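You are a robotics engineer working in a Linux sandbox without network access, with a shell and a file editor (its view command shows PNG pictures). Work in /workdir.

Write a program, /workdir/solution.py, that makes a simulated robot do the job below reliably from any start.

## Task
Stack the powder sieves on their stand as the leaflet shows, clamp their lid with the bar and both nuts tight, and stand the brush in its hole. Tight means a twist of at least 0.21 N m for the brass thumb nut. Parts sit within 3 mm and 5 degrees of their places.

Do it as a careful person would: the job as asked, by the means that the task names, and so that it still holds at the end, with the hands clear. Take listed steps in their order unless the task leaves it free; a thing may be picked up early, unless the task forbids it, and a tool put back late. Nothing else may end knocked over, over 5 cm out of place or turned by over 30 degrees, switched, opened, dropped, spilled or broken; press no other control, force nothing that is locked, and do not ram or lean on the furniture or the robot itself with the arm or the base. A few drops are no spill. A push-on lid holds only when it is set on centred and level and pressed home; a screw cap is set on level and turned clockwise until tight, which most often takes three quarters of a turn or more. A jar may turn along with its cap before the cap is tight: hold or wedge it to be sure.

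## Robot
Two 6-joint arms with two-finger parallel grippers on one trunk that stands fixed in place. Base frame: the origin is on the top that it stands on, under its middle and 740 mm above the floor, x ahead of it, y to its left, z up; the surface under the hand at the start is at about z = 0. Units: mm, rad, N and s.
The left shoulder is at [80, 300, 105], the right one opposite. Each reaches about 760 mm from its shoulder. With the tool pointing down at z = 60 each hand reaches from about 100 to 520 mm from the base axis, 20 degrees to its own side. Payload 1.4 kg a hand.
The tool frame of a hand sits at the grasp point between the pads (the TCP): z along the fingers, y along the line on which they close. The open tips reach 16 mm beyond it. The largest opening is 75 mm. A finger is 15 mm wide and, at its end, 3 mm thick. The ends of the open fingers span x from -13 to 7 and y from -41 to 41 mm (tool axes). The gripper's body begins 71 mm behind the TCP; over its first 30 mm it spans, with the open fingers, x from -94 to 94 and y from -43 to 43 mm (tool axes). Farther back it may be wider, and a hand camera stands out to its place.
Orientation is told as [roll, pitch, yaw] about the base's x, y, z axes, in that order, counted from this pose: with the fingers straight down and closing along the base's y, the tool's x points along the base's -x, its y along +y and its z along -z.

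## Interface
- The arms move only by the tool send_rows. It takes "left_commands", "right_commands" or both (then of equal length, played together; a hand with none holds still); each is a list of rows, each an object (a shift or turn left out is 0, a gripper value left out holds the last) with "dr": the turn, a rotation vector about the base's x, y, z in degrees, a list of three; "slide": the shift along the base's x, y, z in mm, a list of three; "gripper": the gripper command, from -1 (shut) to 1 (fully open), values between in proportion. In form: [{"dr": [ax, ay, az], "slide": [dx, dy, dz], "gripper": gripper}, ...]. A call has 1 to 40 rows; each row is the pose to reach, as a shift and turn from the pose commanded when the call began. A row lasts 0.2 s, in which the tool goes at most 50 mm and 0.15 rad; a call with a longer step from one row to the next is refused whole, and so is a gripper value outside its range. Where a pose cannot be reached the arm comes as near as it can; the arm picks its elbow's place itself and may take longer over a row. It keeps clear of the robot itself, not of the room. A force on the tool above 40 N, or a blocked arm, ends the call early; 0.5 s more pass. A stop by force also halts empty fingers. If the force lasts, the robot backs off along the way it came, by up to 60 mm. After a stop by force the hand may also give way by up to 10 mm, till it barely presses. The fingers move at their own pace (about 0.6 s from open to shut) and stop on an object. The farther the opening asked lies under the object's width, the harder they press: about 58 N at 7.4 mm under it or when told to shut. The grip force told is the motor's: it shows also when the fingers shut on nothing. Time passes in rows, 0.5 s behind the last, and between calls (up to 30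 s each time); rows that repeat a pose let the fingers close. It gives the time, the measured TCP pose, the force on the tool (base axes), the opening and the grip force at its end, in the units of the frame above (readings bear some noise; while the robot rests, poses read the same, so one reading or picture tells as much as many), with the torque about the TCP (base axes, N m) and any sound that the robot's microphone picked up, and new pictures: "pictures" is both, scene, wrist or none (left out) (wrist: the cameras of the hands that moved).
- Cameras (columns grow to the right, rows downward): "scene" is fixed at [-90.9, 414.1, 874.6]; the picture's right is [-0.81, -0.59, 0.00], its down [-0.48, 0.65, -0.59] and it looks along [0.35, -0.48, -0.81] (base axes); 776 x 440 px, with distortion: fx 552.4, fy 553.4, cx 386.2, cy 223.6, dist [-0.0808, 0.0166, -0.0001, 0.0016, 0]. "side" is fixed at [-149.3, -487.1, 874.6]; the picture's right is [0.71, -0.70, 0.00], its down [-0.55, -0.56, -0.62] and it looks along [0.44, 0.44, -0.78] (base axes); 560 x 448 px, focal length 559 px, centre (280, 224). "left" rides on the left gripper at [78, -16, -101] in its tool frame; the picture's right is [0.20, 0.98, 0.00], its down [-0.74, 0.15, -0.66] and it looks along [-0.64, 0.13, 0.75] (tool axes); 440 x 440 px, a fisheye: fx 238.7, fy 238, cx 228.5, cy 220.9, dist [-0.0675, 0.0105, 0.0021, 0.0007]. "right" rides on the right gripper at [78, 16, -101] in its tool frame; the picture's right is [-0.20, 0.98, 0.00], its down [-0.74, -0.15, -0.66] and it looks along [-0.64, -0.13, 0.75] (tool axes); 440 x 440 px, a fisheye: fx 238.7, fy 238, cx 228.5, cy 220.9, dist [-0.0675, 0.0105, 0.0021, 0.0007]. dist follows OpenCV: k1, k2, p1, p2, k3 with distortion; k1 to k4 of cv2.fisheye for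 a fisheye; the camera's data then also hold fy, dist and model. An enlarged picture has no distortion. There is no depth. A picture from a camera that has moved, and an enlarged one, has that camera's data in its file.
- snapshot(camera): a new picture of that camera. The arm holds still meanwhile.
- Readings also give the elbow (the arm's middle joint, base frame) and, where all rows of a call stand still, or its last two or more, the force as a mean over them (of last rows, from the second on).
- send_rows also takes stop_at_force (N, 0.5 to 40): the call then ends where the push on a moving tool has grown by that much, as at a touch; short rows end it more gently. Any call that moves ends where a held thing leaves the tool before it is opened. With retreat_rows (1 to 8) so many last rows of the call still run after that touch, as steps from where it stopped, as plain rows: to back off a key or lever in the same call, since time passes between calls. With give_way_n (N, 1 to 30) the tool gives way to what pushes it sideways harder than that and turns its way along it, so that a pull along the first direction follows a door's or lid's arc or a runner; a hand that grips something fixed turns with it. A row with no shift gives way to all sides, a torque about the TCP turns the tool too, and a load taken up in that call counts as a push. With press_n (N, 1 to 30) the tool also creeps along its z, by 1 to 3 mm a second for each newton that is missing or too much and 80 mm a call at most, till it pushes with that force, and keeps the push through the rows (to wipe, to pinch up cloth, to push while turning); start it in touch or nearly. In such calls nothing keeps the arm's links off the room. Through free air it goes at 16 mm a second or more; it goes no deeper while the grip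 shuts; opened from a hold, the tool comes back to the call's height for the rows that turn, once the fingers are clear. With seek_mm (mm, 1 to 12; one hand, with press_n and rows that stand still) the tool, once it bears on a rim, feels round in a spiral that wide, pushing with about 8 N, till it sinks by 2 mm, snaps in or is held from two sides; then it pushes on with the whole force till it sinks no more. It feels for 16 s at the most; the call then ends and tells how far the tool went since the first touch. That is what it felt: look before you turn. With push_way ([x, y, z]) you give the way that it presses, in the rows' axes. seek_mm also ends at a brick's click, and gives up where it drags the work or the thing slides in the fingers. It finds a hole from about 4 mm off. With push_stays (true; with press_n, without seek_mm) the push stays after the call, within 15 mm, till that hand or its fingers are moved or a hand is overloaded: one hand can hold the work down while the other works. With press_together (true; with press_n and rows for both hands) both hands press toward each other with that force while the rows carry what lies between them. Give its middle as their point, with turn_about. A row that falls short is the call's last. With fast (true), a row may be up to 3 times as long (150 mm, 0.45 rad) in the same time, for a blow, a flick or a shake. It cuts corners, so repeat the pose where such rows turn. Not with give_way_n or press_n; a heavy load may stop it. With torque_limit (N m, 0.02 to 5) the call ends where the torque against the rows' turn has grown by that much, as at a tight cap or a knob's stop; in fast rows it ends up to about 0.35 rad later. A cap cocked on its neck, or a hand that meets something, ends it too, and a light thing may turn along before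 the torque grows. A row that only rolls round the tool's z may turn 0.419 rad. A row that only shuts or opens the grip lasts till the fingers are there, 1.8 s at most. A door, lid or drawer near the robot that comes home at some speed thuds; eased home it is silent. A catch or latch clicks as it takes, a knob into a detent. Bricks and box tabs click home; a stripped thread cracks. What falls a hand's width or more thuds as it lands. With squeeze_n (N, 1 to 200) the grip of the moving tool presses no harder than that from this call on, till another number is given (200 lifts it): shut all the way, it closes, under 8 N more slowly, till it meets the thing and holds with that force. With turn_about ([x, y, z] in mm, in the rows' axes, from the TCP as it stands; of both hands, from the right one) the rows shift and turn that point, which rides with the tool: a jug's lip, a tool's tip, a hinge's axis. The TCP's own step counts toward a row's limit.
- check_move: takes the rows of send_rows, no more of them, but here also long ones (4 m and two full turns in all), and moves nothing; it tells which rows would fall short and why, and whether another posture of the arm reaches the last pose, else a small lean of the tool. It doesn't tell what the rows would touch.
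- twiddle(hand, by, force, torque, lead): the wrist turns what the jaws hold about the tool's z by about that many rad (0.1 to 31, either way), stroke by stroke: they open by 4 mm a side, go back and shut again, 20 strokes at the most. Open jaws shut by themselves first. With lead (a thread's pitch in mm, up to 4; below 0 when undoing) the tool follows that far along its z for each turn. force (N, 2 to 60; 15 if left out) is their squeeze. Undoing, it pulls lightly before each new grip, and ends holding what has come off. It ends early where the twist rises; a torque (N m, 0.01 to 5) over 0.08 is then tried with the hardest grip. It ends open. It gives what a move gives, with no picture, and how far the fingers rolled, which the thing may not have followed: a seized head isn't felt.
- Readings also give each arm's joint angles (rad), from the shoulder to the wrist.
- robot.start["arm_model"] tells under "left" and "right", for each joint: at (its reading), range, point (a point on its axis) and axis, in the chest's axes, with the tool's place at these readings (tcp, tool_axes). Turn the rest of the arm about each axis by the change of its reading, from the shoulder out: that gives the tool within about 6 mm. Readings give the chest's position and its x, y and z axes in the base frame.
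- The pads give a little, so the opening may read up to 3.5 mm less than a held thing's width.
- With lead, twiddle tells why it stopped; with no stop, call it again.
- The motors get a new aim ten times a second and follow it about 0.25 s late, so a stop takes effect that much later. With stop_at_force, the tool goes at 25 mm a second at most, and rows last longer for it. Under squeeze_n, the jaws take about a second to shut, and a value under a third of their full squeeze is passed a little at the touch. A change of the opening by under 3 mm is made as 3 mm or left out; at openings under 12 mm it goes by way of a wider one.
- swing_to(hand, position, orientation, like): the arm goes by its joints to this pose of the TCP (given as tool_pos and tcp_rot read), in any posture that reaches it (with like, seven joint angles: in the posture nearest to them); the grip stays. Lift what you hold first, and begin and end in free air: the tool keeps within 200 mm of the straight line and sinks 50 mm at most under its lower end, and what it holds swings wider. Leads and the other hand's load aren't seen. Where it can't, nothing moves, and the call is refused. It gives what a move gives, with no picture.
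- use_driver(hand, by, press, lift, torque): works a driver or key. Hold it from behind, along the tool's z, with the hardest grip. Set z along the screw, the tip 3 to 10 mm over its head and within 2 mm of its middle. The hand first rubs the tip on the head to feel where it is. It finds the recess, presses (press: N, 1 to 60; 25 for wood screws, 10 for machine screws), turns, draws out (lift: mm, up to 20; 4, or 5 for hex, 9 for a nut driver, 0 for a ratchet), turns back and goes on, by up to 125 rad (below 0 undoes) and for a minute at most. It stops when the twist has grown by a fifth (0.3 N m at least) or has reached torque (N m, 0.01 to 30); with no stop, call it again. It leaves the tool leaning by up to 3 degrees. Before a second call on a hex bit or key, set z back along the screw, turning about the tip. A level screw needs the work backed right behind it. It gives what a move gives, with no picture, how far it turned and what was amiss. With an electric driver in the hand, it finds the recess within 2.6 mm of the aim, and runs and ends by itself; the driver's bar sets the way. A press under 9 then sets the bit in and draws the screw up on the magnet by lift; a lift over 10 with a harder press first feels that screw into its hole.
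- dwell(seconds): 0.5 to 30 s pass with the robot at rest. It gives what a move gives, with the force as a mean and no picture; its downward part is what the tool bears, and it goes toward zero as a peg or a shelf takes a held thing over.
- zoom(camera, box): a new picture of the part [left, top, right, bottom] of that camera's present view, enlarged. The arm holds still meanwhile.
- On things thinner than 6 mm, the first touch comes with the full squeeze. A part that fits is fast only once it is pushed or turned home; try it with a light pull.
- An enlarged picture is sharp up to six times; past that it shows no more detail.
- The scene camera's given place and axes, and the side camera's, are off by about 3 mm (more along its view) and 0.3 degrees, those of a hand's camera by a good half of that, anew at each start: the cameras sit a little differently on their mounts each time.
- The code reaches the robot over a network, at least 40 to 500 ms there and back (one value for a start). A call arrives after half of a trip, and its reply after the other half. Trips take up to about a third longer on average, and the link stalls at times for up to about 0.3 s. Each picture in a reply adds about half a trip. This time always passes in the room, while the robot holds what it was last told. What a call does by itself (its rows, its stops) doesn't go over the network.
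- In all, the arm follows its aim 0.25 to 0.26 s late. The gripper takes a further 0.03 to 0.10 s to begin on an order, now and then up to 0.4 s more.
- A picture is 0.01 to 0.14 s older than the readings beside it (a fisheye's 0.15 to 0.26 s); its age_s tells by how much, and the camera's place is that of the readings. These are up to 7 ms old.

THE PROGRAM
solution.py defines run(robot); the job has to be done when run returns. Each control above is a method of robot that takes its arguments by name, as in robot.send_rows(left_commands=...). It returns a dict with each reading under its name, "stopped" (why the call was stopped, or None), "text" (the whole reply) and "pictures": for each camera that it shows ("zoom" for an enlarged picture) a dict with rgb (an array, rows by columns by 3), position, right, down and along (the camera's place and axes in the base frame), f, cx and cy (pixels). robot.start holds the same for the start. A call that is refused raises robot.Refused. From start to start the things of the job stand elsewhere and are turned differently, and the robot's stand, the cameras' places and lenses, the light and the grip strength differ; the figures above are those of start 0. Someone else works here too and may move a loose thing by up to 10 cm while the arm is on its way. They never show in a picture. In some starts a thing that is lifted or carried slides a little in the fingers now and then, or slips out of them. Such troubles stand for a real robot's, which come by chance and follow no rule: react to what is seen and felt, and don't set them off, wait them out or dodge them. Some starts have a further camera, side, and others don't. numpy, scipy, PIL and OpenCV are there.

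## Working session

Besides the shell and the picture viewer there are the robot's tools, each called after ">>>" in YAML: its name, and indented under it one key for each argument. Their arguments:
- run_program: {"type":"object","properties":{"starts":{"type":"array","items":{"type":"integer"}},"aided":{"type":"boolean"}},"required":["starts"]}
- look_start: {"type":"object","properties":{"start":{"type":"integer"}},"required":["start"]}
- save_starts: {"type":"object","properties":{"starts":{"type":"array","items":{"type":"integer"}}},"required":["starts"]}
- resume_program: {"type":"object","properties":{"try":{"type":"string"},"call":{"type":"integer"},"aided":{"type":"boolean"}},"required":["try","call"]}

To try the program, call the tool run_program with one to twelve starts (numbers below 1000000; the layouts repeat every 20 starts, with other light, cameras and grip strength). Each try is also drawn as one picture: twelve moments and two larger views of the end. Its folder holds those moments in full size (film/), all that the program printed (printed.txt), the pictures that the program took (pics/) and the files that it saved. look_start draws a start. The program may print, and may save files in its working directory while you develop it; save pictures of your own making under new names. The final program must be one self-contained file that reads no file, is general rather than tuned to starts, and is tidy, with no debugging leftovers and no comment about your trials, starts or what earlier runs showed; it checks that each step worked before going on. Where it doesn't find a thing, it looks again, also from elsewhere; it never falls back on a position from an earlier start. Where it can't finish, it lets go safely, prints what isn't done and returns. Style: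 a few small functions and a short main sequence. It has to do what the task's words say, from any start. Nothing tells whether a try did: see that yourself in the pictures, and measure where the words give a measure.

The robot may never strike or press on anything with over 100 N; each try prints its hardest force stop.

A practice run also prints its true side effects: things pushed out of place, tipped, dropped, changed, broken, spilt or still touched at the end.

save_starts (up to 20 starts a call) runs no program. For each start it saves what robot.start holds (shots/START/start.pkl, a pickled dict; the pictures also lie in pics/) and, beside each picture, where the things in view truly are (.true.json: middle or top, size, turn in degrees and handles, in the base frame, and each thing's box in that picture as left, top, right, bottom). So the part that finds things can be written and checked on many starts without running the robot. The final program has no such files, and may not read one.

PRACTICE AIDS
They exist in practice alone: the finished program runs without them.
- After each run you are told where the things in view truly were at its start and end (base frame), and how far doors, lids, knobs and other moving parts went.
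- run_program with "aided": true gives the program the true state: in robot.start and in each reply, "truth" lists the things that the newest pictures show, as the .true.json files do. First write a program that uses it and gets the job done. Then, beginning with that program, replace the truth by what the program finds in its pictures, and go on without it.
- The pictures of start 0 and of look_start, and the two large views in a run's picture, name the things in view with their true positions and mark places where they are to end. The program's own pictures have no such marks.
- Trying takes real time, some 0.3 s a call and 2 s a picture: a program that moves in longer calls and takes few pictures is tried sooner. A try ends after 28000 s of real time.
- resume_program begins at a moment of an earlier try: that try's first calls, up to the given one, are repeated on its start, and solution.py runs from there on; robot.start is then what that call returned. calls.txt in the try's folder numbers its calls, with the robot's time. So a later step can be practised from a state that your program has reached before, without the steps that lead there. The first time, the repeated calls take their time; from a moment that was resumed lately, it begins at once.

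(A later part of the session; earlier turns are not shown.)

```bash
cd /workdir; cat src/3_arm.py src/4_room.py
```

```text
# ---------------------------------------------------------------- the arms

FRICTION = np.array([1.5, 1.5, 2.5, 6, 8, 8]) * 1e-3
FINGER_RIM = [(7, 16, 3), (7, -6, 5), (7, -52, 24), (7, -66, 24), (-94, -66, 24), (-94, -55, 24), (-60, -42, 19),
              (-44, -28, 14), (-25, -8, 6), (-6, 16, 3), (7, 16, 3)]


@lru_cache
def hand_parts(gap):
    """Points that outline each finger and the gripper's body."""
    rims = [(0, FINGER_RIM), (1, FINGER_RIM), (0.33, FINGER_RIM[5:8]), (0.67, FINGER_RIM[5:8])]
    fingers = [[[(x, k * (gap / 2 + outer * thick), z) for x, z, thick in rim] for outer, rim in rims]
               + [[(7, k * (gap / 2 + 24), -53), (-90, k * (gap / 2 + 24), -53)]] for k in (-1, 1)]
    body = [[(x, y, z) for x, y in ((3, 42), (3, -42), (-90, -42), (-90, 42), (3, 42))] for z in (-68, -95)]
    return [np.array([p for rim in part for a, b in zip(rim, rim[1:]) for p in [a, *path([a, b], 7)[0]]])
            for part in fingers + [body]]


def raised(q):
    """Joint angles that hold the hand high up on the same bearing."""
    return q * (1, 0, 0, 0, 1, 1) + (0, -0.35, 1.2, 1.3, 0, 0)


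def command(motions, grip=None, **options):
    """Send each arm its poses as the motors tell them; tells whether a stop that was asked for ended the motion."""
    count = max(map(len, motions.values()))
    for first in range(0, count, 25):
        parts = {arm: (poses + poses[-1:] * count)[first:min(first + 25, count)] for arm, poses in motions.items()}
        reply = next(iter(parts)).robot.send_rows(**ChainMap(*(arm.rows(parts[arm], grip) for arm in parts)), **options)
        cut_short = reply['stopped'] or 'short' in reply['text'] and 'the arm fell short'
        for arm, poses in parts.items():
            arm.read(reply)
            arm.aim = arm.reading if cut_short else poses[-1]
        if cut_short and 'asked' not in cut_short:
            raise Trouble(cut_short)
        if cut_short:
            return True
    return False


class Arm:
    """One arm: its kinematics, corrected by what its camera has seen, and its motions."""

    def __init__(self, robot, side):
        self.robot, self.side, self.sign = robot, side, 1 if side == 'left' else -1
        model, chest = robot.start['arm_model'][side], np.array(robot.start['chest position'])
        self.used = used = [i for i, axis in enumerate(model['axis']) if norm(axis) > 0.5]
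        self.rest, self.limits = np.array(model['at'])[used], np.array(model['range'])[used].T
        self.pivots, self.axes = np.array(model['point'])[used] + chest, unit(np.array(model['axis'])[used])
        self.rest_tool = pose(model['tcp'] + chest, rot(rotvec(np.transpose(model['tool_axes']))))
        self.offsets, self.base = np.zeros(6), np.array([-270.0, -25.0, 0.0])
        self.sightings, self.bias, self.drift = [], np.zeros(6), pose()
        self.load, self.held, self.manner, self.lean, self.trail = None, pose(), None, 0, []
        self.other, self.white = None, np.array([205, 190, 165])
        self.read(robot.start)
        self.aim = self.reading
        self.lens = picture = robot.start['pictures'][side]
        axes = rot(rotvec(np.transpose([picture['right'], picture['down'], picture['along']])))
        self.mount = inv(self.reading) @ pose(picture['position'], axes)
        fingers, _ = View(picture, self.mount).fit(FINGERS, pose(), np.repeat([3, 0.001], 3), reaches=(8, 5, 3, 2))
        self.mount = inv(fingers) @ self.mount

    def read(self, reply):
        axes = Rotation.from_euler('xyz', reply[self.side + '_tcp_rot']).as_matrix() @ DOWN
        self.reading = pose(reply[self.side + '_tool_pos'], axes)
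        self.q = self.solve(self.reading, np.array(reply[self.side + '_joint angles'])[self.used])[0]
        self.gap, self.moment = reply[self.side + '_finger_gap'], reply[self.side + '_moment']

    def chain(self, q):
        """The tool's pose as the motors tell it, and each joint's place and axis."""
        T, pivots, axes = np.broadcast_to(np.eye(4), q.shape[:-1] + (4, 4)), [], []
        for i, (pivot, axis) in enumerate(zip(self.pivots, self.axes)):
            pivots.append(T[..., :3, :3] @ pivot + T[..., :3, 3])
            axes.append(T[..., :3, :3] @ axis)
            angle, cross = (q[..., i] - self.rest[i])[..., None, None], np.cross(np.eye(3), axis)
            screw = np.zeros((4, 4))
            screw[:3, :3], screw[:3, 3] = cross, -cross @ pivot
            T = T @ (np.eye(4) + np.sin(angle) * screw + (1 - np.cos(angle)) * screw @ screw)
        return T @ self.rest_tool, np.stack(pivots, -2), np.stack(axes, -2)

    def solve(self, T, q):
        for _ in range(40):
            at, pivots, axes = self.chain(q)
            error = difference(T, at) * np.repeat([1, 200], 3)
            if abs(error).max() < 0.01:
                break
            J = np.concatenate([np.cross(axes, at[..., None, :3, 3] - pivots), 200 * axes], -1)
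            step = np.linalg.solve(J @ np.swapaxes(J, -1, -2) + 20 * np.eye(6), J @ error[..., None])[..., 0]
            q = np.clip(q + step / np.maximum(1, abs(step).max(-1, keepdims=True) / 0.5),
                        self.limits[0] - 0.2, self.limits[1] + 0.2)
        return q, abs(error).max(-1) < 0.3

    def tool(self, q=None):
        """Where the tool truly is."""
        return self.drift @ pose(self.base) @ self.chain((self.q if q is None else q) + self.offsets)[0]

    def joints(self, T):
        """Joint readings that bring the tool to T, and how far they stay from their limits."""
        T = inv(self.drift @ pose(self.base)) @ np.asarray(T)
        q = np.tile(self.rest, T.shape[:-2] + (1,))
        wrist = T[..., :3, 3] - 170 * T[..., :3, 2] - 44 * T[..., :3, 0] - self.pivots[0]
        q[..., 0] = np.arctan2(wrist[..., 1], wrist[..., 0]) * self.axes[0, 2]
        q[..., 5] = np.clip(-difference(T, self.chain(q)[0])[..., 5] * -self.axes[5, 2], -2, 2)
        q, reached = self.solve(T, q)
        q = q - self.offsets
        return q, np.where(reached, np.minimum(q - self.limits[0], self.limits[1] - q).min(-1), -1)

    def learn(self):
        """Refit the joint errors and the base's place, now that the camera has told where the tool is."""
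        self.sightings.append((self.q, self.tool()))
        q, seen = map(np.array, zip(*self.sightings))

        def misfit(x):
            errors = difference(pose(x[6:]) @ self.chain(q + x[:6])[0], seen) / np.repeat([1.5, 0.005], 3)
            return np.r_[errors.ravel(), x[:6] / [0.05, 0.04, 0.04, 0.04, 0.04, 0.05], x[8] / 3]

        x = least_squares(misfit, np.r_[self.offsets, self.base], loss='soft_l1', f_scale=2).x
        self.offsets, self.base = x[:6], x[6:]
        self.drift = seen[-1] @ inv(self.tool()) @ self.drift

    def look(self, points=None, margin=0):
        """A picture of the hand's camera, enlarged on the points and a margin round them if any are given."""
        camera = self.tool() @ self.mount
        if points is None:
            picture = self.robot.snapshot(camera=self.side)['pictures'][self.side]
        else:
            size = self.lens['rgb'].shape[1::-1]
            pixels = np.clip(View(self.lens, camera).project(points), 0, size)
            margin *= self.lens['f'] / norm(points - camera[:3, 3], axis=1).mean()
            middle, half = (pixels.min(0) + pixels.max(0)) / 2, max(np.ptp(pixels, axis=0).max() / 2 + margin, 30)
            box = np.clip([middle - half, middle + half], 0, size).astype(int)
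            picture = self.robot.zoom(camera=self.side, box=box.ravel().tolist())['pictures']['zoom']
        hands = [apply(arm.tool(), part) for arm in (self, self.other) for part in hand_parts(round(arm.gap))]
        return View(picture, camera).without(*(part for part in hands if apply(inv(camera), part)[:, 2].max() > 50))

    def rows(self, poses, grip=None):
        """This arm's commands for these poses; a turn of more than half round is counted on."""
        rows, last = [], np.zeros(3)
        for shift, spin in difference(np.array(poses), self.aim).reshape(-1, 2, 3):
            last = min(spin, spin - 2 * np.pi * unit(spin), key=lambda spin: norm(spin - last))
            rows.append({'slide': shift.tolist(), 'dr': np.degrees(last).tolist()})
        if grip is not None:
            rows[0]['gripper'] = grip / 37.5 - 1
        return {self.side + '_commands': rows}

    def track(self, corners, step=30):
        """Poses to command for a way through these joint angles, each joint led by its friction."""
        way, last = [], self.q
        lag = self.solve(self.aim, self.q)[0] - self.q - self.bias
        if norm(lag) > 0.025:
            way += list(self.q + self.bias + np.linspace(lag, 0 * lag, 2 + int(norm(lag) / 0.05))[1:])
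        for q in corners:
            ends = self.chain(np.linspace(last, q, 5))[0]
            moves = difference(ends[1:], ends[:-1])
            count = 1 + int(4 * max(norm(moves[:, :3], axis=1).max() / step, norm(moves[:, 3:], axis=1).max() / 0.11))
            lead = FRICTION * np.clip((q - last) / 0.002, -1, 1)
            way += list(np.linspace(last, q, count + 1)[1:] + lead + self.bias)
            last = q
        return list(self.chain(np.clip(way + way[-1:], self.limits[0] + 0.005, self.limits[1] - 0.005))[0])

    def follow(self, corners, step=30, **options):
        return command({self: self.track(corners, step)}, **options)

    def settle(self, T, within=0.6, step=30, **options):
        """Go to T and work off what the soft joints leave over."""
        q, margin = self.joints(T)
        if margin < 0:
            raise Trouble('out of reach')
        for _ in range(6):
            self.follow([q], step, **options)
            error = difference(self.tool(), T)
            if norm(error[:3]) < within and norm(error[3:]) < within / 60:
                break
            self.bias = np.clip(self.bias + 0.35 * (q - self.q), -0.05, 0.05)

    def glide(self, T, step, **options):
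        """Go straight to T, by so many millimetres a row."""
        start = self.tool()
        move = difference(T, start)
        shares = np.linspace(0, 1, 2 + int(norm(move[:3]) / 15))[1:]
        q, margin = self.joints([pose(start[:3, 3] + k * move[:3], rot(k * move[3:]) @ start[:3, :3]) for k in shares])
        if margin.min() < 0:
            raise Trouble('out of reach')
        return self.follow(q, step, **options)

    def feel_down(self, T):
        """Lower the tool to T, or till it touches. As it sets off, the joints' friction may feel like a light touch."""
        if not self.glide(lift(15) @ T, 4, stop_at_force=20):
            self.glide(T, 4, stop_at_force=8)

    def advance(self, way, within=1):
        """Go on to the last pose of this way, and keep the way in mind."""
        self.trail = list(way)
        self.settle(way[-1], within, 10)

    def back_out(self):
        way, self.trail = self.trail[::-1], []
        if way:
            self.follow(self.joints(way)[0], 10)

    def grip(self, gap):
        command({self: [self.aim] * 3}, gap)

    def open(self, gap):
        if abs(self.gap - gap) > 4:
            self.grip(gap)

    def holds(self):
        return self.manner.gaps[0] < self.gap < self.manner.gaps[1]

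    def body(self, q, gap, skip=()):
        """Balls that outline the hand, its load and the forearm at these joint angles."""
        T, pivots, _ = self.chain(q)
        camera, points = np.array([84, -17 * self.sign, -108]), list(hand_parts(round(gap)))
        if self.load and self.load not in skip:
            points.append(apply(self.held, PARTS[self.load].shape.points[::5]))
        balls = np.vstack([np.pad(np.vstack(points), ((0, 0), (0, 1))), [(*camera, 21)],
                           [(-44, 0, z, 33) for z in range(-100, -200, -20)],
                           [(*p, 7) for p in path([(-15, 0, -125), camera], 12)[0]]])
        hand = spread(T, balls[:, :3])
        links = np.moveaxis(np.vstack([np.linspace(pivots[..., i, :], pivots[..., i + 1, :], n)
                                       for i, n in ((2, 9), (3, 3))]), 0, -2)
        return np.concatenate([hand, links], -2), np.r_[balls[:, 3], [42] * 12], pivots

    def placed(self, q, gap, skip=()):
        """The same balls where they truly are."""
        points, radii, _ = self.body(q + self.offsets, gap, skip)
        return apply(self.drift, points + self.base), radii

    def carrying(self, T):
        """The tool's pose that brings the held part to T."""
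        return T @ inv(self.held)

    def beside(self, x, y, z, yaw, lean):
        """A tool pose that is given in the robot's frame as for the left arm."""
        return pose(self.base) @ hand_pose((x, y * self.sign, z), yaw * self.sign, lean)

    def home(self):
        return self.beside(300, 380, 280, 10, 35)

    def can_follow(self, corners):
        """The robot's own word on whether it can go this way."""
        poses = self.track(corners)
        return 'fall short' not in self.robot.check_move(**self.rows(poses[::-1][::1 + len(poses) // 40][::-1]))['text']

    def can_reach(self, *corners):
        return self.can_follow([raised(self.q), raised(corners[0]), *corners])


# ---------------------------------------------------------------- the room

FURNITURE = [(Shape([BOARD, *(Prism(0, y - 15, 999, 300, 0, 0, 120) for y in (-880, 880))], step=999), pose()),
             (Shape([Prism(100, 0, 100, 330, 0, -50, 285)], step=999), pose((246, 0, 0)) @ turn(Y, 20))]
MOUNTS = Shape([drum(50, 0, 50), drum(42, 0, 130, -8), drum(45, 0, 300, -50),
                drum(58, 0, 110, 60, 300), drum(58, 0, 110, 60, -300)])


class Room:
    """The two arms, what stands where, and the ways between it."""

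    def __init__(self, robot):
        self.arms = left, right = Arm(robot, 'left'), Arm(robot, 'right')
        left.other, right.other, self.robot = right, left, robot
        self.stand, self.stack, self.last_seen, self.setbacks = pose(), [], None, 0
        self.loose, self.things, self.looks = list(PARTS), {}, {}

    def lost(self):
        return [name for name in self.loose if name not in (*self.things, *(arm.load for arm in self.arms))]

    def miss(self, name):
        """Take the part for lost."""
        self.last_seen = self.things.pop(name)[:3, 3]

    def route(self, name):
        """The part's route onto the stand as that stands now."""
        route = PARTS[name].route
        return route._replace(goal=self.stand @ route.goal, way=list(route.way @ self.stand[:3, :3].T))

    def solids(self, skip=()):
        things = [(PARTS[name].shape, T) for name, T in self.things.items() if name not in skip]
        return [(stand_shape(*self.stack), self.stand), *things]

    def clearances(self, arm, q, gap, skip=(), others=None):
        """The room between the arm at these joint angles and the table, each thing and the robot itself."""
        points, radii = arm.placed(q, gap, skip)
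        gaps = [points[..., 2]] + [shape.distance(apply(inv(T), points)) for shape, T in FURNITURE + self.solids(skip)]
        balls, sizes = arm.other.placed(arm.other.q if others is None else others, arm.other.gap, skip)
        gaps.append(np.min([cKDTree(balls[..., sizes == size, :].reshape(-1, 3)).query(points, 1, 0.05, 2, 160)[0]
                            - size - 25 for size in np.unique(sizes)], 0).clip(None, 999))
        mounts = MOUNTS.distance(points - arm.base)
        points, _, pivots = arm.body(q, gap, skip)
        hand, bone = points - pivots[..., 1:2, :], unit(pivots[..., 2:3, :] - pivots[..., 1:2, :])
        upper_arm = norm(hand - np.maximum((hand * bone).sum(-1, keepdims=True), 0) * bone, axis=-1) - 52
        upper_arm[..., -12:] = 999
        return (np.stack([*gaps, mounts, upper_arm], -2) - radii).min(-1) * ([1] * len(gaps) + [2, 3])

    def ease(self, arm, poses, gap, floor=0, **options):
        """How easily the hand follows each row of poses from each of them on; it needs most room where it comes in."""
        q, margin = arm.joints(poses)
        room, good = np.zeros(margin.shape), np.minimum(margin, margin[:, -1:]) > 0
        if good.any():
            gaps = self.clearances(arm, q[good], gap, **options)
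            room[good] = np.minimum(gaps.min(1), gaps[:, 0] - floor)
        onward = np.minimum.accumulate(np.minimum(120 * margin, room + 5)[:, ::-1], 1)[:, ::-1]
        return np.minimum(onward, 0.4 * room + 5)

    def ways(self, arm, ends, wish):
        """Free ways between two sets of joint angles, the shortest first, with so much room to spare."""
        spare = self.clearances(arm, ends, arm.gap)
        wishes = wish + np.eye(spare.shape[1])[0] * (100 if self.lost() else 38)

        def roomy(q):
            near_ends = (spare[:, None] + 20 * norm(q - ends[:, None], axis=2, keepdims=True)).min(0)
            return (self.clearances(arm, q, arm.gap) > np.minimum(wishes, near_ends) - 2).all(1)

        @lru_cache(None)
        def free(i, j):
            q = np.linspace(stops[i], stops[j], 4 + int(abs(stops[i] - stops[j]).max() / 0.04))
            return all(roomy(q[k::4]).all() for k in (2, 0, 1, 3))

        near = ends[0] + CHANCE.uniform(-1, 2, (90, 1)).clip(0, 1) * (ends[1] - ends[0])
        pull = CHANCE.uniform(0, 1.1, (len(near), 1)) * CHANCE.uniform(0.6, 1.2, near.shape)
        stops = near + pull * (raised(near) - near) + CHANCE.normal(0, 0.08, near.shape)
        stops = stops.clip(arm.limits[0] + 0.05, arm.limits[1] - 0.05)
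        stops = np.vstack([ends, raised(ends), stops[roomy(stops)]])
        lengths = norm(stops[:, None] - stops, axis=2)
        pairs = sorted(permutations(range(len(stops)), 2), key=lambda ij: lengths[(0, *ij), (*ij, 1)].sum())
        for i, j in islice(((i, j) for i, j in pairs if free(0, i) and free(j, 1)), 300):
            if free(i, j):
                yield stops[[i, j, 1]]

    def travel(self, arm, T):
        """Bring the tool to T; the tighter the way, the slower."""
        arm.drift = pose()
        goal, margin = arm.joints(T)
        if min(self.clearances(arm, goal, arm.gap).min(), margin) < 0 or not arm.can_reach(goal):
            raise NoWay('there is no room for the hand')
        for wish in (25, 25, 15, 8):
            for way in islice(self.ways(arm, np.array([arm.q, goal]), wish), 8):
                if arm.can_follow(way):
                    return arm.follow(way, wish + 5)
        raise NoWay('there is no free way')

    def park(self, *arms):
        """Bring the hands out of the way; one that is hemmed in goes after the other."""
        for excused, arm in product((NoWay, ()), arms):
            arm.drift = pose()
            if norm((arm.tool() - arm.home())[:3, 3]) > 30:
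                with suppress(excused):
                    self.travel(arm, arm.home())
```

```bash
cd /workdir; cat src/5_finding.py
```

```text
# ---------------------------------------------------------------- finding

UPRIGHT = {BAR: [turn(Z, yaw) @ lift(8) for yaw in range(0, 180, 10)],
           BRUSH: [pose(), *(turn(Z, yaw) @ turn(X, 5) for yaw in range(0, 360, 90))]}
OUTLOOKS = (240, 200, 295, -45, 36), (170, 170, 300, -25, 42), (250, 290, 280, -60, 33), (330, 300, 290, -80, 36)


def sight_stand(arm, view, shape, guesses, doubt=1):
    """The stand's pose, if it shows near one of the guesses."""
    slack = np.repeat([10, 0.035], 3)
    T, share = max((view.search(shape, T, doubt * slack, T @ lift(80), 2) for T in guesses), key=lambda found: found[1])
    if share > 0.35:
        T, share = arm.look(apply(T, shape.points), 10).search(shape, T, slack, T @ lift(80))
        if share > 0.5:
            return T


def get_bearings(arm, view):
    """Teach the arm its errors by a look at the stand, if that shows."""
    spots = [(0, 0, 0)] if arm.sightings else product((-30, 30), (-90, 0, 90), [0])
    T = sight_stand(arm, view, stand_shape(), map(pose, spots), 1 if len(arm.sightings) > 1 else 3)
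    if T is not None:
        arm.drift = inv(T) @ arm.drift
        arm.learn()


def calibrate(arm):
    """Raise the hand and look at the stand from several sides."""
    arm.follow(arm.joints([arm.beside(395, 300, 165, 0, 8), arm.home()])[0])
    for place in OUTLOOKS:
        arm.drift = pose()
        arm.follow([arm.joints(arm.beside(*place))[0]])
        get_bearings(arm, arm.look())
    arm.follow([arm.joints(arm.home())[0]])
    if not arm.sightings:
        raise Trouble('the stand is not to be seen')


def table_top(room, step):
    """A grid of the spots where a loose part may lie."""
    base = room.arms[0].base * (1, 1, 0)
    spots = np.array(list(product(np.arange(50, 560, step), np.arange(-500, 500, step), [0]))) + base
    return spots[(MOUNTS.distance(spots - base + 20 * Z) > 15) & (spots[:, 0] < 235)
                 & (stand_shape().distance(apply(inv(room.stand), spots + 45 * Z)) > 10)]


def rests(shape, may_have_fallen):
    """The ways in which a part may rest on a level top."""
    tilts = FALLS[shape].tilts if may_have_fallen else {}
    return UPRIGHT.get(shape, [pose()]) + [turn(Z, 360 * k / count) @ shape.lying(degrees)
                                           for degrees, count in tilts.items() for k in range(count)]


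def supports(room, spots):
    """The frames on which a part may rest at these spots: level, or tipped over the board's edge."""
    beyond, *beside = (BOARD.distance(spots + step - 99 * Z) for step in (0, X, Y))
    hinges = unit(np.c_[beyond - beside[1], beside[0] - beyond, 0 * beyond])
    edge = (abs(beyond - 12) < 30) & (hinges[:, 1] < 0.9)
    on_plate = PLATE.distance(apply(inv(room.stand), spots + 22 * Z)) < 0
    places = [spots + np.outer(np.where(on_plate, PLATE_TOP, BOARD_TOP * (beyond < 5)), Z), *[spots[edge] + 8 * Z] * 2]
    poses = np.tile(pose(), (sum(map(len, places)), 1, 1))
    poses[:, :3, 3] = np.vstack(places)
    poses[:, :3, :3] = rot(np.vstack([0 * hinges, 0.25 * hinges[edge], 0.47 * hinges[edge]]))
    return poses


def in_sight(room, view, spots, tools=pose()):
    """Which spots show well in the view, when it is carried along with these poses.

    A part that may have fallen has to be seen at a slant, to tell which side is up.
    """
    rays = (tools @ view.camera)[..., None, :3, 3] - spots
    seen, steep = view.shows((spots - tools[..., None, :3, 3]) @ tools[..., :3, :3]), unit(rays)[..., 2]
    return seen & (norm(rays, axis=-1) < 460) & (steep > 0.6) & ((steep < 0.9) | (room.last_seen is None))


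def go_and_look(room, spots, weights):
    """Bring a hand to where its camera takes in the most of these spots; gives that arm."""
    options = []
    for arm in room.arms:
        arm.drift = pose()
        tools = arm.tool(CHANCE.uniform((-1.4, -0.9, 0.5, 0.7, 0.9, -1.9), (1.4, 0.8, 2, 1.48, 2.24, 1.9), (5000, 6)))
        x, y, z = (tools[:, :3, 3] - arm.base).T
        looks_down = (tools @ arm.mount)[:, 2, 2] < -0.5
        tools = tools[(x > 90) & (abs(y * arm.sign - 220) < 220) & (abs(z - 240) < 100) & looks_down]
        cover = in_sight(room, View(arm.lens, arm.mount).without(*hand_parts(75)), spots, tools) @ weights
        best = np.argsort(-cover)[:60]
        roomy = room.ease(arm, tools[best, None], 75, floor=100)[:, 0] > 13
        options += [(cover[i], arm, tools[i]) for i in best[roomy]]
    for _, arm, T in sorted(options, key=lambda option: -option[0])[:20]:
        with suppress(NoWay):
            arm.open(75)
            room.travel(arm, T)
            return arm
    raise Trouble('there is no place to look from')


def check_stand(room):
    """Look whether the stand has been moved, and if so, to where."""
    shape = stand_shape(*room.stack)
    for _ in range(4):
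        arm = go_and_look(room, spots := apply(room.stand, PLATE.rim(PLATE_TOP) * (1.5, 1.5, 1)), np.ones(len(spots)))
        view = arm.look()
        T = sight_stand(arm, view, shape, [room.stand])
        if T is None:
            T = sight_stand(arm, view, shape, [room.stand @ pose((x, y, 0)) @ turn(Z, yaw) for x, y, yaw
                                               in product((-70, 0, 70), (-70, 0, 70), (-20, 0, 20))], 2)
        if T is not None:
            shift = difference(T, room.stand) * (1, 1, 0, 0, 0, 1)
            if norm(shift / (8, 8, 1, 1, 1, 0.05)) > 1:
                room.stand = pose(shift[:3]) @ room.stand @ moved(shift * (0, 0, 0, 0, 0, 1))
            return
    raise Trouble('the stand is not to be seen')


def mismatch(name, shape, tint, mesh=0):
    """How ill a shape, colour and floor suit the part; under 1 it may be that part."""
    seen, wanted = (np.log(np.add(colour, 0.04 + 0.15 * max(colour))) for colour in (tint, PARTS[name].colour))
    error = seen - wanted
    floor = np.clip({'pan': 1.5, 'white': -1.5}.get(name, 0) * mesh, -0.3, 1)
    colour = np.hypot(error.mean() / 0.7, norm(error - error.mean()) / 0.42)
    return colour + floor + 9 * (shape is not PARTS[name].shape)


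def possible_poses(room, view, shape):
    """Batches of poses at which a part may rest in this view. One that went missing at its goal may well sit there."""
    spots, route = table_top(room, 4), room.route(room.loose[0])
    frames = supports(room, spots[in_sight(room, view, spots + 25 * Z)])
    frames = frames[view.facing(frames) > 0.45]
    batches = [frames @ rest for rest in rests(shape, room.last_seen is not None)]
    if room.last_seen is not None and norm((room.last_seen - route.goal[:3, 3])[:2]) < 80:
        shifts = product(range(-8, 9, 4), range(-8, 9, 4), (0, 5))
        batches.append(np.array([route.goal @ pose(shift) @ turn(Z, route.yaws[0]) for shift in shifts]))
    return batches


def candidates(room, arm, view, part):
    """Poses at which the picture seems to show a loose part of this one's shape."""
    def likely(T):
        tint = view.tint(part, T, arm.white)
        return min(mismatch(other, part.shape, tint) for other in room.loose) < 1.3

    batches, fits = possible_poses(room, view, part.shape), 0
    poses, scores = np.vstack(batches), np.concatenate([view.scan(part.shape, batch) for batch in batches])
    middles = poses[:, :3] @ np.r_[part.shape.points.mean(0), 1]
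    for _ in range(60):
        if fits == 10 or not scores.max(initial=0) > 0.15:
            return
        T = poses[scores.argmax()]
        scores[norm(middles - middles[scores.argmax()], axis=1) < 22] = 0
        if likely(T):
            fits += 1
            T, share = view.fit(part.shape, T, (5, 5, 5, *np.multiply(part.sway, (1, 1, 2))), reaches=(4, 3, 2, 2))
            if share > 0.7 * part.shape.sure and likely(T):
                yield T


def inspect(room, arm, part, T):
    """A closer look at a part that seems to lie at T; gives its pose, the share that is found, and its looks."""
    shape, slack, guesses, middle = part.shape, (5, 5, 5, *part.sway), [T], part.shape.points.mean(0)
    if shape is not BAR:
        frames = supports(room, T[None, :3, 3] * (1, 1, 0))
        guesses += [pose(apply(T, middle), frame[:3, :3]) @ pose(-middle) for frame in frames]
        if room.last_seen is not None:
            guesses += [pose(shape.footing(T)) @ rest for rest in rests(shape, True)]
    view = arm.look(np.vstack([apply(guess, shape.points) for guess in guesses]), 14)
    fits = sorted((view.search(shape, guess, slack, tries=0) for guess in guesses), key=lambda found: -found[1])
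    T, share = max((view.search(shape, T, slack, tries=4) for T, _ in fits[:6]),
                   key=lambda found: (found[1] - 0.25) * len(view.outline(shape, found[0])[0]))
    sunk = max(-BOARD.distance(apply(T, shape.points)).min(), 0)
    return lift(sunk) @ T, share * view.plain(shape, T), (shape, view.tint(part, T, arm.white), view.mesh(T))


def name_parts(room, found):
    """Share out the names among the found parts, by their looks and then by their nearness to each goal."""
    costs = np.reshape([[mismatch(name, *look) + 1e-5 * norm((T - PARTS[name].route.goal)[:2, 3])
                         for name in room.loose] for T, look in found], (-1, len(room.loose)))
    pairs = [(room.loose[j], found[i]) for i, j in zip(*linear_sum_assignment(costs.clip(None, 1))) if costs[i, j] < 1]
    room.things, room.looks = ({name: entry[k] for name, entry in pairs} for k in (0, 1))


def pick_out(room, arm, view):
    """Note the new parts that show in the view, each after a closer look."""
    board = table_top(room, 15) + BOARD_TOP * Z
    board = board[(BOARD.distance(board - 99 * Z) < -15) & view.shows(board)]
    if len(board) > 40:
        arm.white = np.percentile(view.sample(view.project(board)[None])[0], 60, axis=0)
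    found = [(T, room.looks[name]) for name, T in room.things.items()]

    def is_new(shape, T):
        solids = [(stand_shape(*room.stack), room.stand), *((look[0], other) for other, look in found)]
        return min(solid.distance(apply(inv(at) @ T, shape.points.mean(0))) for solid, at in solids) > 3

    for part in {PARTS[name].shape: PARTS[name] for name in room.lost()}.values():
        for T in candidates(room, arm, view, part):
            if is_new(part.shape, T):
                T, share, look = inspect(room, arm, part, T)
                if share > part.shape.sure and is_new(part.shape, T):
                    found.append((T, look))
    name_parts(room, found)


def find(room):
    """Look over the table, first near where a part went missing, till all loose parts are found.

    If one is not, it may have been taken for another of its kind, so these are all forgotten.
    """
    spots, near = table_top(room, 30) + 25 * Z, room.last_seen
    weights = np.ones(len(spots))
    if near is not None:
        spots = np.vstack([spots, *[room.route(room.loose[0]).goal[:3, 3] + 10 * Z] * 8])
        weights = 0.02 + np.exp(-(norm((spots - near)[:, :2], axis=1) / 130) ** 2)
    for _ in range(30):
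        if room.lost():
            arm = go_and_look(room, spots, weights)
            view = arm.look()
            if near is None and view.shows(stand_shape().points).mean() > 0.7:
                get_bearings(arm, view)
                view = arm.look()
            pick_out(room, arm, view)
            weights[in_sight(room, view, spots)] *= 0.15
    if lost := room.lost():
        kinds = [PARTS[name].shape for name in lost]
        room.things = {name: T for name, T in room.things.items() if PARTS[name].shape not in kinds}
        raise Trouble('not found: ' + ', '.join(lost))
```

```bash
cd /workdir; cat src/6_handling.py src/7_job.py
```

```text
# ---------------------------------------------------------------- taking and placing

Plan = namedtuple('Plan', 'arm grip lean start goal')
Approach = namedtuple('Approach', 'ease end way')
FROM_ABOVE = from_above(95, 70, 45, 22)


def grasp(grip, lean):
    """The tool's pose in the frame of a part that it holds."""
    return hand_pose(grip.spot, 0, lean) @ pose(-np.array(grip.point))


def along(T, way):
    """The poses that lie by these offsets beside T and up its own axis, or straight up if it has fallen."""
    up = Z if fallen(T) else T[:3, 2]
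    return np.array([pose((x, y, 0) + z * up) @ T for x, y, z in way])


def grasps(part, T, onward):
    """The grips and leans that are worth trying on a part at T."""
    if onward or not fallen(T):
        return [(grip, lean) for grip in part.grips[:1 if onward else None] for lean in grip.leans]
    grip = FALLS[part.shape].grip
    return [(grip, side * tilt(T) + lean) for side in (-1, 1) for lean in grip.leans]


def least_tilt(grip, lean):
    """How near to upright a part that is held like this can be set down."""
    return min((lean - other for other in grip.leans), key=abs)


def in_place(route, T):
    x, y, z = (T - route.goal)[:3, 3]
    return np.hypot(x, y) < 4.5 and -8 < z < 3 and tilt(T) < route.askew


def approaches(room, arm, hand, T, way, yaws, gap, skip=()):
    """The three turns of T that the hand gets to most easily, each with as much of the way as it needs."""
    turns = [T @ turn(Z, yaw) for yaw in yaws]
    poses = np.array([along(turned, [*way, (0, 0, 4)]) for turned in turns]) @ hand
    eases = room.ease(arm, poses, gap, skip=skip, others=arm.other.joints(arm.other.home())[0])[:, :-2]
    firsts = (np.minimum(eases, 16) + 0.3 * np.arange(len(way) - 1)).argmax(1)
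    options = [Approach(ease[first], turned, way[first:]) for ease, turned, first in zip(eases, turns, firsts)]
    return sorted((option for option in options if option.ease > 7), key=lambda option: -option.ease)[:3]


def plan(room, name, T, onward):
    """An arm and grasp that suit the part at T, and if it is to go onward, its route too. Setbacks vary the choice."""
    options, route = [], room.route(name)
    way = route.way if norm((T - route.goal)[:2, 3]) < 25 else FROM_ABOVE
    for arm, (grip, lean) in product(room.arms, grasps(PARTS[name], T, onward)):
        hand, gap = grasp(grip, lean), max(grip.free, grip.gaps[0] + 6)
        goals = approaches(room, arm, hand, route.goal, route.way, route.yaws, gap, [name]) if onward else [None]
        for goal in goals[:1]:
            for start in approaches(room, arm, hand, T, way, grip.yaws, gap, [name]):
                eases = np.array([start.ease / 1.3, (goal or start).ease])
                merit = min(*eases, 14) + 0.05 * eases.sum() - 0.2 * abs(least_tilt(grip, lean))
                options.append((CHANCE.normal(merit, 0.5 * room.setbacks), Plan(arm, grip, lean, start, goal)))
    for _, option in sorted(options, key=lambda option: -option[0])[:12]:
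        poses = along(option.start.end, [*option.start.way, (0, 0, 0)]) @ grasp(option.grip, option.lean)
        if option.arm.can_reach(*option.arm.joints(poses)[0]):
            return option


def free_spots(room, name):
    """Spots on the board with room for the part, the roomiest and the nearest to the robot's middle first."""
    spots = table_top(room, 35) + BOARD_TOP * Z
    space = np.min([shape.distance(apply(inv(T), spots + 10 * Z)) for shape, T in room.solids()], 0)
    merit = 3 * np.minimum(space, 70) - norm(spots - room.arms[0].base - 280 * X, axis=1)
    size = np.ptp(PARTS[name].shape.points, axis=0).max()
    fit = (space > max(42, 12 + size / 2)) & (BOARD.distance(spots - 99 * Z) < -32)
    return spots[fit][np.argsort(-merit[fit])]


def see(arm, shape, T, slack, frame=None, hidden=()):
    """The pose of a shape that is expected near T, from an enlarged picture."""
    view = arm.look(apply(T, shape.points), 6 + 2 * max(slack)).without(*hidden)
    T, share = view.search(shape, T, slack, frame)
    if share < 0.6 * shape.sure:
        raise Trouble('a part is not where it was expected')
    return T


def see_load(arm):
    """Measure how the held part sits in the fingers."""
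    part, T = PARTS[arm.load], arm.tool() @ arm.held
    if not arm.holds():
        raise Trouble('it has left the fingers')
    arm.held = inv(arm.tool()) @ see(arm, part.shape, T, (3, 1, 3, 0.02, *part.sway[1:]), T @ pose(arm.manner.spot))


def see_stand(room, arm):
    """Correct the arm's idea of where it is by a look at the stand."""
    loads = [apply(a.tool() @ a.held, PARTS[a.load].shape.points) for a in room.arms if a.load]
    seen = see(arm, stand_shape(*room.stack), room.stand, (6, 6, 6, 0.015, 0.015, 0.025), room.stand @ lift(120), loads)
    arm.drift = room.stand @ inv(seen) @ arm.drift


def close_in(room, name, arm, grip, lean, T, way):
    """Bring the open fingers to the part under the camera's eye; gives the part's pose."""
    part, hand, seen = PARTS[name], grasp(grip, lean), T
    arm.open(grip.free)
    room.travel(arm, along(T, way)[0] @ hand)
    arm.manner = grip
    for k, slack in enumerate([8] + [3] * (len(way) - 1), 1):
        arm.advance(along(T, way[:k]) @ hand)
        seen = see(arm, part.shape, seen, (slack, slack, slack, *part.sway))
        T = seen @ moved(difference(inv(seen) @ T, pose()) * (0, 0, 0, 0, 0, grip.yaws is ROUND))
    arm.advance(along(T, way) @ hand, 0.7)
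    if fallen(T):
        arm.feel_down(T @ hand)
    else:
        arm.settle(T @ hand, 1, 8)
    return T


def take(room, name, arm, grip, lean, start):
    close_in(room, name, arm, grip, lean, start.end, start.way)
    arm.grip(grip.hold)
    if not arm.holds():
        raise Trouble('the grip missed')
    del room.things[name]
    arm.load, arm.held, arm.lean = name, inv(grasp(grip, lean)), lean
    arm.back_out()
    see_load(arm)


def let_go(room, arm):
    room.things[arm.load], arm.load = arm.tool() @ arm.held, None
    arm.grip(arm.manner.free)
    arm.back_out()


def lay(room, arm, way):
    """Lower the held part along this way and let go if it gets to the end; one left tilted is looked for anew."""
    name = arm.load
    room.travel(arm, arm.carrying(way[0]))
    see_load(arm)
    arm.trail = list(arm.carrying(way[:-1]))
    arm.feel_down(arm.carrying(lift(-6) @ way[-1]))
    if (arm.tool() @ arm.held - way[-1])[2, 3] > 7:
        return arm.back_out()
    let_go(room, arm)
    if tilt(way[-1]) > 1:
        room.miss(name)


def set_down(room, arm):
    """Lay the held part on the board, as upright as may be, and if possible where an arm can take it on to its goal."""
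    name, grip, tried = arm.load, arm.manner, []
    rest = PARTS[name].shape.lying(least_tilt(grip, arm.lean))
    for choosy, spot in product((True, False), free_spots(room, name)[:20]):
        hand = arm.carrying(rest)
        for _, end, way in approaches(room, arm, hand, pose(spot), FROM_ABOVE, ROUND, grip.free, [name])[:1]:
            if all(norm(spot - other) > 80 for other in tried) and (not choosy or plan(room, name, end @ rest, True)):
                with suppress(NoWay):
                    lay(room, arm, along(end, [*way, (0, 0, 0)]) @ rest)
                    tried.append(spot)
            if not arm.load:
                return
    raise Trouble('there is no place to lay it down')


def watch(room, arm, point, others):
    """Bring the other hand to where its camera sees the point from aside, clear of these tool poses."""
    eye, sight = arm.other, unit((point - (others[-1] @ arm.mount)[:3, 3])[:2])
    picks = CHANCE.uniform((-135, 15, -25, 0.25, -0.3, 190), (45, 55, 25, 0.55, 0.3, 390), (2000, 6))
    poses = np.array([hand_pose(point, yaw * eye.sign, lean) @ turn(X, roll)
                      @ pose(far * unit((x, y, -0.9)) - eye.mount[:3, 3]) for yaw, lean, roll, x, y, far in picks])
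    rays = (poses @ eye.mount)[:, :3, 3] - point
    crosswise, steep = abs(unit(rays[:, :2]) @ (sight[1], -sight[0])), unit(rays)[:, 2]
    merit = 200 * crosswise - 0.25 * picks[:, 5] - 150 * abs(steep - 0.45)
    poses, eye.drift = poses[np.argsort(-merit)], pose()
    for some in np.split(poses, 5):
        for T in some[room.ease(eye, some[:, None], eye.gap, floor=40, others=arm.joints(others)[0])[:, 0] > 10][:4]:
            with suppress(NoWay):
                return room.travel(eye, T)
    raise Trouble('the other hand finds no place to look from')


def cross_check(room, arm, keys):
    """Measure where the held part is over the stand. Each camera is trusted across its line of sight alone."""
    see_load(arm)
    for eye in (arm, arm.other):
        see_stand(room, eye)
    T = arm.tool() @ arm.held
    aside = see(arm.other, PARTS[arm.load].shape, T, (5, 5, 5, 0.02, 0.04, 0.03))
    rows, errors = list(np.diag(np.repeat([0.05, 5], 3))), [0] * 6
    for (eye, seen), key in product(((arm, T), (arm.other, aside)), keys):
        ray = unit(apply(T, key) - (eye.tool() @ eye.mount)[:3, 3])
        level = unit(np.cross(Z, ray))
        for across in (level, 0.3 * np.cross(ray, level)):
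            rows.append([*across, *np.cross(T[:3, :3] @ key, across)])
            errors.append(across @ (apply(seen, key) - apply(T, key)))
    shift, spin = np.linalg.lstsq(rows, errors, rcond=None)[0].reshape(2, 3)
    fused = pose(T[:3, 3] + shift, rot(spin) @ T[:3, :3])
    arm.held = inv(arm.tool()) @ fused
    return fused


def line_up(room, arm, goal, route):
    """Bring the held part down to just over its goal, till both cameras agree that it is in line."""
    for height in (route.way[-1][2], *[route.hover] * 4):
        arm.settle(arm.carrying(goal @ lift(height)), 0.6, 6)
        miss = apply(inv(goal) @ cross_check(room, arm, route.keys), route.keys) - route.keys
        if height == route.hover and norm(miss[:, :2], axis=1).max() < 1.8:
            return
    raise Trouble('it does not line up')


def lower(arm, goal, hover, radius):
    """Lower the held part to its goal, and rub it round where it meets an edge; tells whether it went down.

    It is aimed a little ahead, since a touch pushes the leaning hand back.
    """
    goal = goal @ pose(0.7 * X)
    arm.settle(arm.carrying(goal @ lift(hover)), 0.4, 6)
    for spiral in (np.linspace(0, 1, 24), ()):
        arm.glide(arm.carrying(goal @ lift(-1.5)), 2, stop_at_force=10)
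        height = (arm.tool() @ arm.held - goal)[2, 3]
        if height < 3 or not len(spiral):
            return height < 3
        round_about = np.c_[radius * spiral[:, None] * bearings(1080 * spiral), height - 1.5 - 1.5 * spiral]
        arm.follow(arm.joints([arm.carrying(goal @ pose(place)) for place in round_about])[0])


def centre(room, arm, goal, route):
    """Shift the lowered part to the middle of its play; tells whether it is in place."""
    T = cross_check(room, arm, route.keys)
    for _ in range(3):
        if in_place(route, T) and norm((T - goal)[:2, 3]) > route.aside:
            arm.settle(arm.carrying(goal @ lift(-0.5)), 0.5, 4)
            T = cross_check(room, arm, route.keys)
    return in_place(route, T)


def put(room, arm, goal, way):
    """Set the held part in its place on the stand, with the other hand's camera looking on."""
    name, part, route = arm.load, PARTS[arm.load], room.route(arm.load)
    room.travel(arm, arm.carrying(along(goal, way)[0]))
    watch(room, arm, goal[:3, 3] + route.hover * Z, arm.carrying(along(goal, [*way, (0, 0, 0)])))
    see_load(arm)
    for eye in room.arms:
        see_stand(room, eye)
        eye.learn()
    for k in range(len(way)):
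        arm.advance(arm.carrying(along(goal, way[:k + 1])), 1.5)
    for radius in (2, 2, 3, 3.5):
        line_up(room, arm, goal, route)
        if lower(arm, goal, route.hover, radius) and centre(room, arm, goal, route):
            let_go(room, arm)
            room.things[name] = see(arm.other, part.shape, goal, (2, 2, 2, *part.sway))
            return
    raise Trouble('it does not go home')


# ---------------------------------------------------------------- tightening

LEAD, STROKE_LEAN = 1.25, 45
TIGHT = 0.42  # N m as read, of which the joints' friction makes up to 0.15


class Turner:
    """A hand at a nut. Its stroke runs clockwise from share 0 to 1, and it knows the nut's place from both ends."""

    def __init__(self, room, arm, name):
        self.arm, self.hand = arm, grasp(BY_FLATS, STROKE_LEAN)
        goal, yaws, arm.drift = pose(room.route(name).goal[:3, 3]), np.arange(-90, 11, 5) * arm.sign, pose()
        yaws = yaws[arm.joints([goal @ turn(Z, yaw) @ self.hand for yaw in yaws])[1] > 0.07][:19]
        if len(yaws) < 4:
            raise Trouble('a nut is out of reach')
        self.yaws = np.array([yaws.max(), yaws.min()])
        nut = close_in(room, name, arm, BY_FLATS, STROKE_LEAN, goal @ turn(Z, yaws.mean()), from_above(35, 18))
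        self.places = np.array([nut[:3, 3]] * 2)

    def share(self):
        T = self.arm.tool() @ inv(self.hand)
        return np.interp(-np.degrees(np.arctan2(T[1, 0], T[0, 0])), -self.yaws, (0, 1))

    def nut(self, share):
        weights = np.array([1 - share, share])
        return pose(weights @ self.places) @ turn(Z, weights @ self.yaws)

    def arc(self, share):
        """Poses to command for a swing round the nut."""
        shares = np.linspace(self.share(), share, 2 + int(4.5 * abs(share - self.share())))[1:]
        return self.arm.track(self.arm.joints([self.nut(k) @ self.hand for k in shares])[0])


def swing_open(turners, share):
    """Open the fingers and bring the hands to this share of their strokes."""
    command({turner.arm: [turner.arm.aim] for turner in turners}, BY_FLATS.free)
    command({turner.arm: turner.arc(share) for turner in turners})
    for turner in turners:
        if norm((turner.nut(share) @ turner.hand - turner.arm.tool())[:3, 3]) > 2:
            turner.arm.settle(turner.nut(share) @ turner.hand, 1.5)


def stroke(turners, loose):
    """Grip both nuts, so that the stand stays, and turn the loose ones step by step; gives those still loose."""
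    swing_open(turners, 0)
    command({turner.arm: [turner.arm.aim] for turner in turners}, 0)
    if not all(turner.arm.holds() for turner in turners):
        raise Trouble('the grip missed the nut')
    for share in np.linspace(0, 1, 7)[1:]:
        command({turner.arm: turner.arc(share) for turner in loose})
        for turner in loose:
            turner.places[:, 2] -= LEAD * np.ptp(turner.yaws) / 360 / 6
        loose = [turner for turner in loose if turner.arm.moment[2] < TIGHT]
        if not loose:
            break
    return loose


def tighten(room, _):
    """Run the nuts down together, so that the bar stays level, till one and the same stroke finds both tight."""
    turners = loose = [Turner(room, arm, name) for arm, name in zip(room.arms, NUTS)]
    for end in (1, 0):
        swing_open(turners, end)
        for turner in turners:
            turner.places[end] = see(turner.arm, NUT, turner.nut(end), (2, 2, 2, 0.02, 0.02, 0.15))[:3, 3]
    for _ in range(34):
        turning = loose or turners
        loose = stroke(turners, turning)
        if turning == turners and not loose:
            break
    swing_open(turners, 0.5)
    return turning == turners and not loose and np.mean([turner.places for turner in turners], (0, 1))[2] < CLAMPED + 3


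# ---------------------------------------------------------------- the job

def clear_hands(room):
    """Back out, lay down what is still held, and bring both hands out of the way."""
    for arm in room.arms:
        if arm.load and (not arm.holds() or in_place(room.route(arm.load), arm.tool() @ arm.held)):
            room.last_seen, arm.load = arm.tool()[:3, 3], None
        if arm.trail and not arm.load:
            arm.grip(arm.manner.free)
        arm.back_out()
    for arm in room.arms:
        if arm.load:
            room.park(arm.other)
            set_down(room, arm)
    room.park(*room.arms)


def install(room, name):
    """Take a part a step nearer to its place; tells whether it is there."""
    find(room)
    room.park(*room.arms)
    T, route = room.things[name], room.route(name)
    if in_place(route, T):
        del room.things[name]
        room.loose.remove(name)
        room.stack += route.prisms
        return True
    choice = plan(room, name, T, True) or plan(room, name, T, False)
    if not choice:
        raise Trouble('it cannot be taken where it lies')
    take(room, name, *choice[:-1])
    if choice.goal:
        put(room, choice.arm, choice.goal.end, choice.goal.way)


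def persist(room, step, name):
    """Repeat a step, each time from clear hands, till it tells that it is done."""
    doubt, room.setbacks = False, 0
    for _ in range(15):
        try:
            clear_hands(room)
            if doubt:
                doubt = check_stand(room)
            if step(room, name):
                return
        except (Trouble, room.robot.Refused) as trouble:
            print(f'{name}: {trouble}')
            doubt, room.setbacks = not isinstance(trouble, NoWay), room.setbacks + 1
            if doubt and name in room.things:
                room.miss(name)
    raise Trouble(f'{name}: given up')


def run(robot):
    room = Room(robot)
    steps = [(install, name) for name in PARTS]
    steps.insert(-1, (tighten, 'tightening the nuts'))
    try:
        for arm in room.arms:
            calibrate(arm)
        while steps:
            persist(room, *steps[0])
            del steps[0]
    except Exception as trouble:
        print(f'{trouble}; not done:', ', '.join(name for _, name in steps))
        with suppress(Trouble, robot.Refused):
            clear_hands(room)
```

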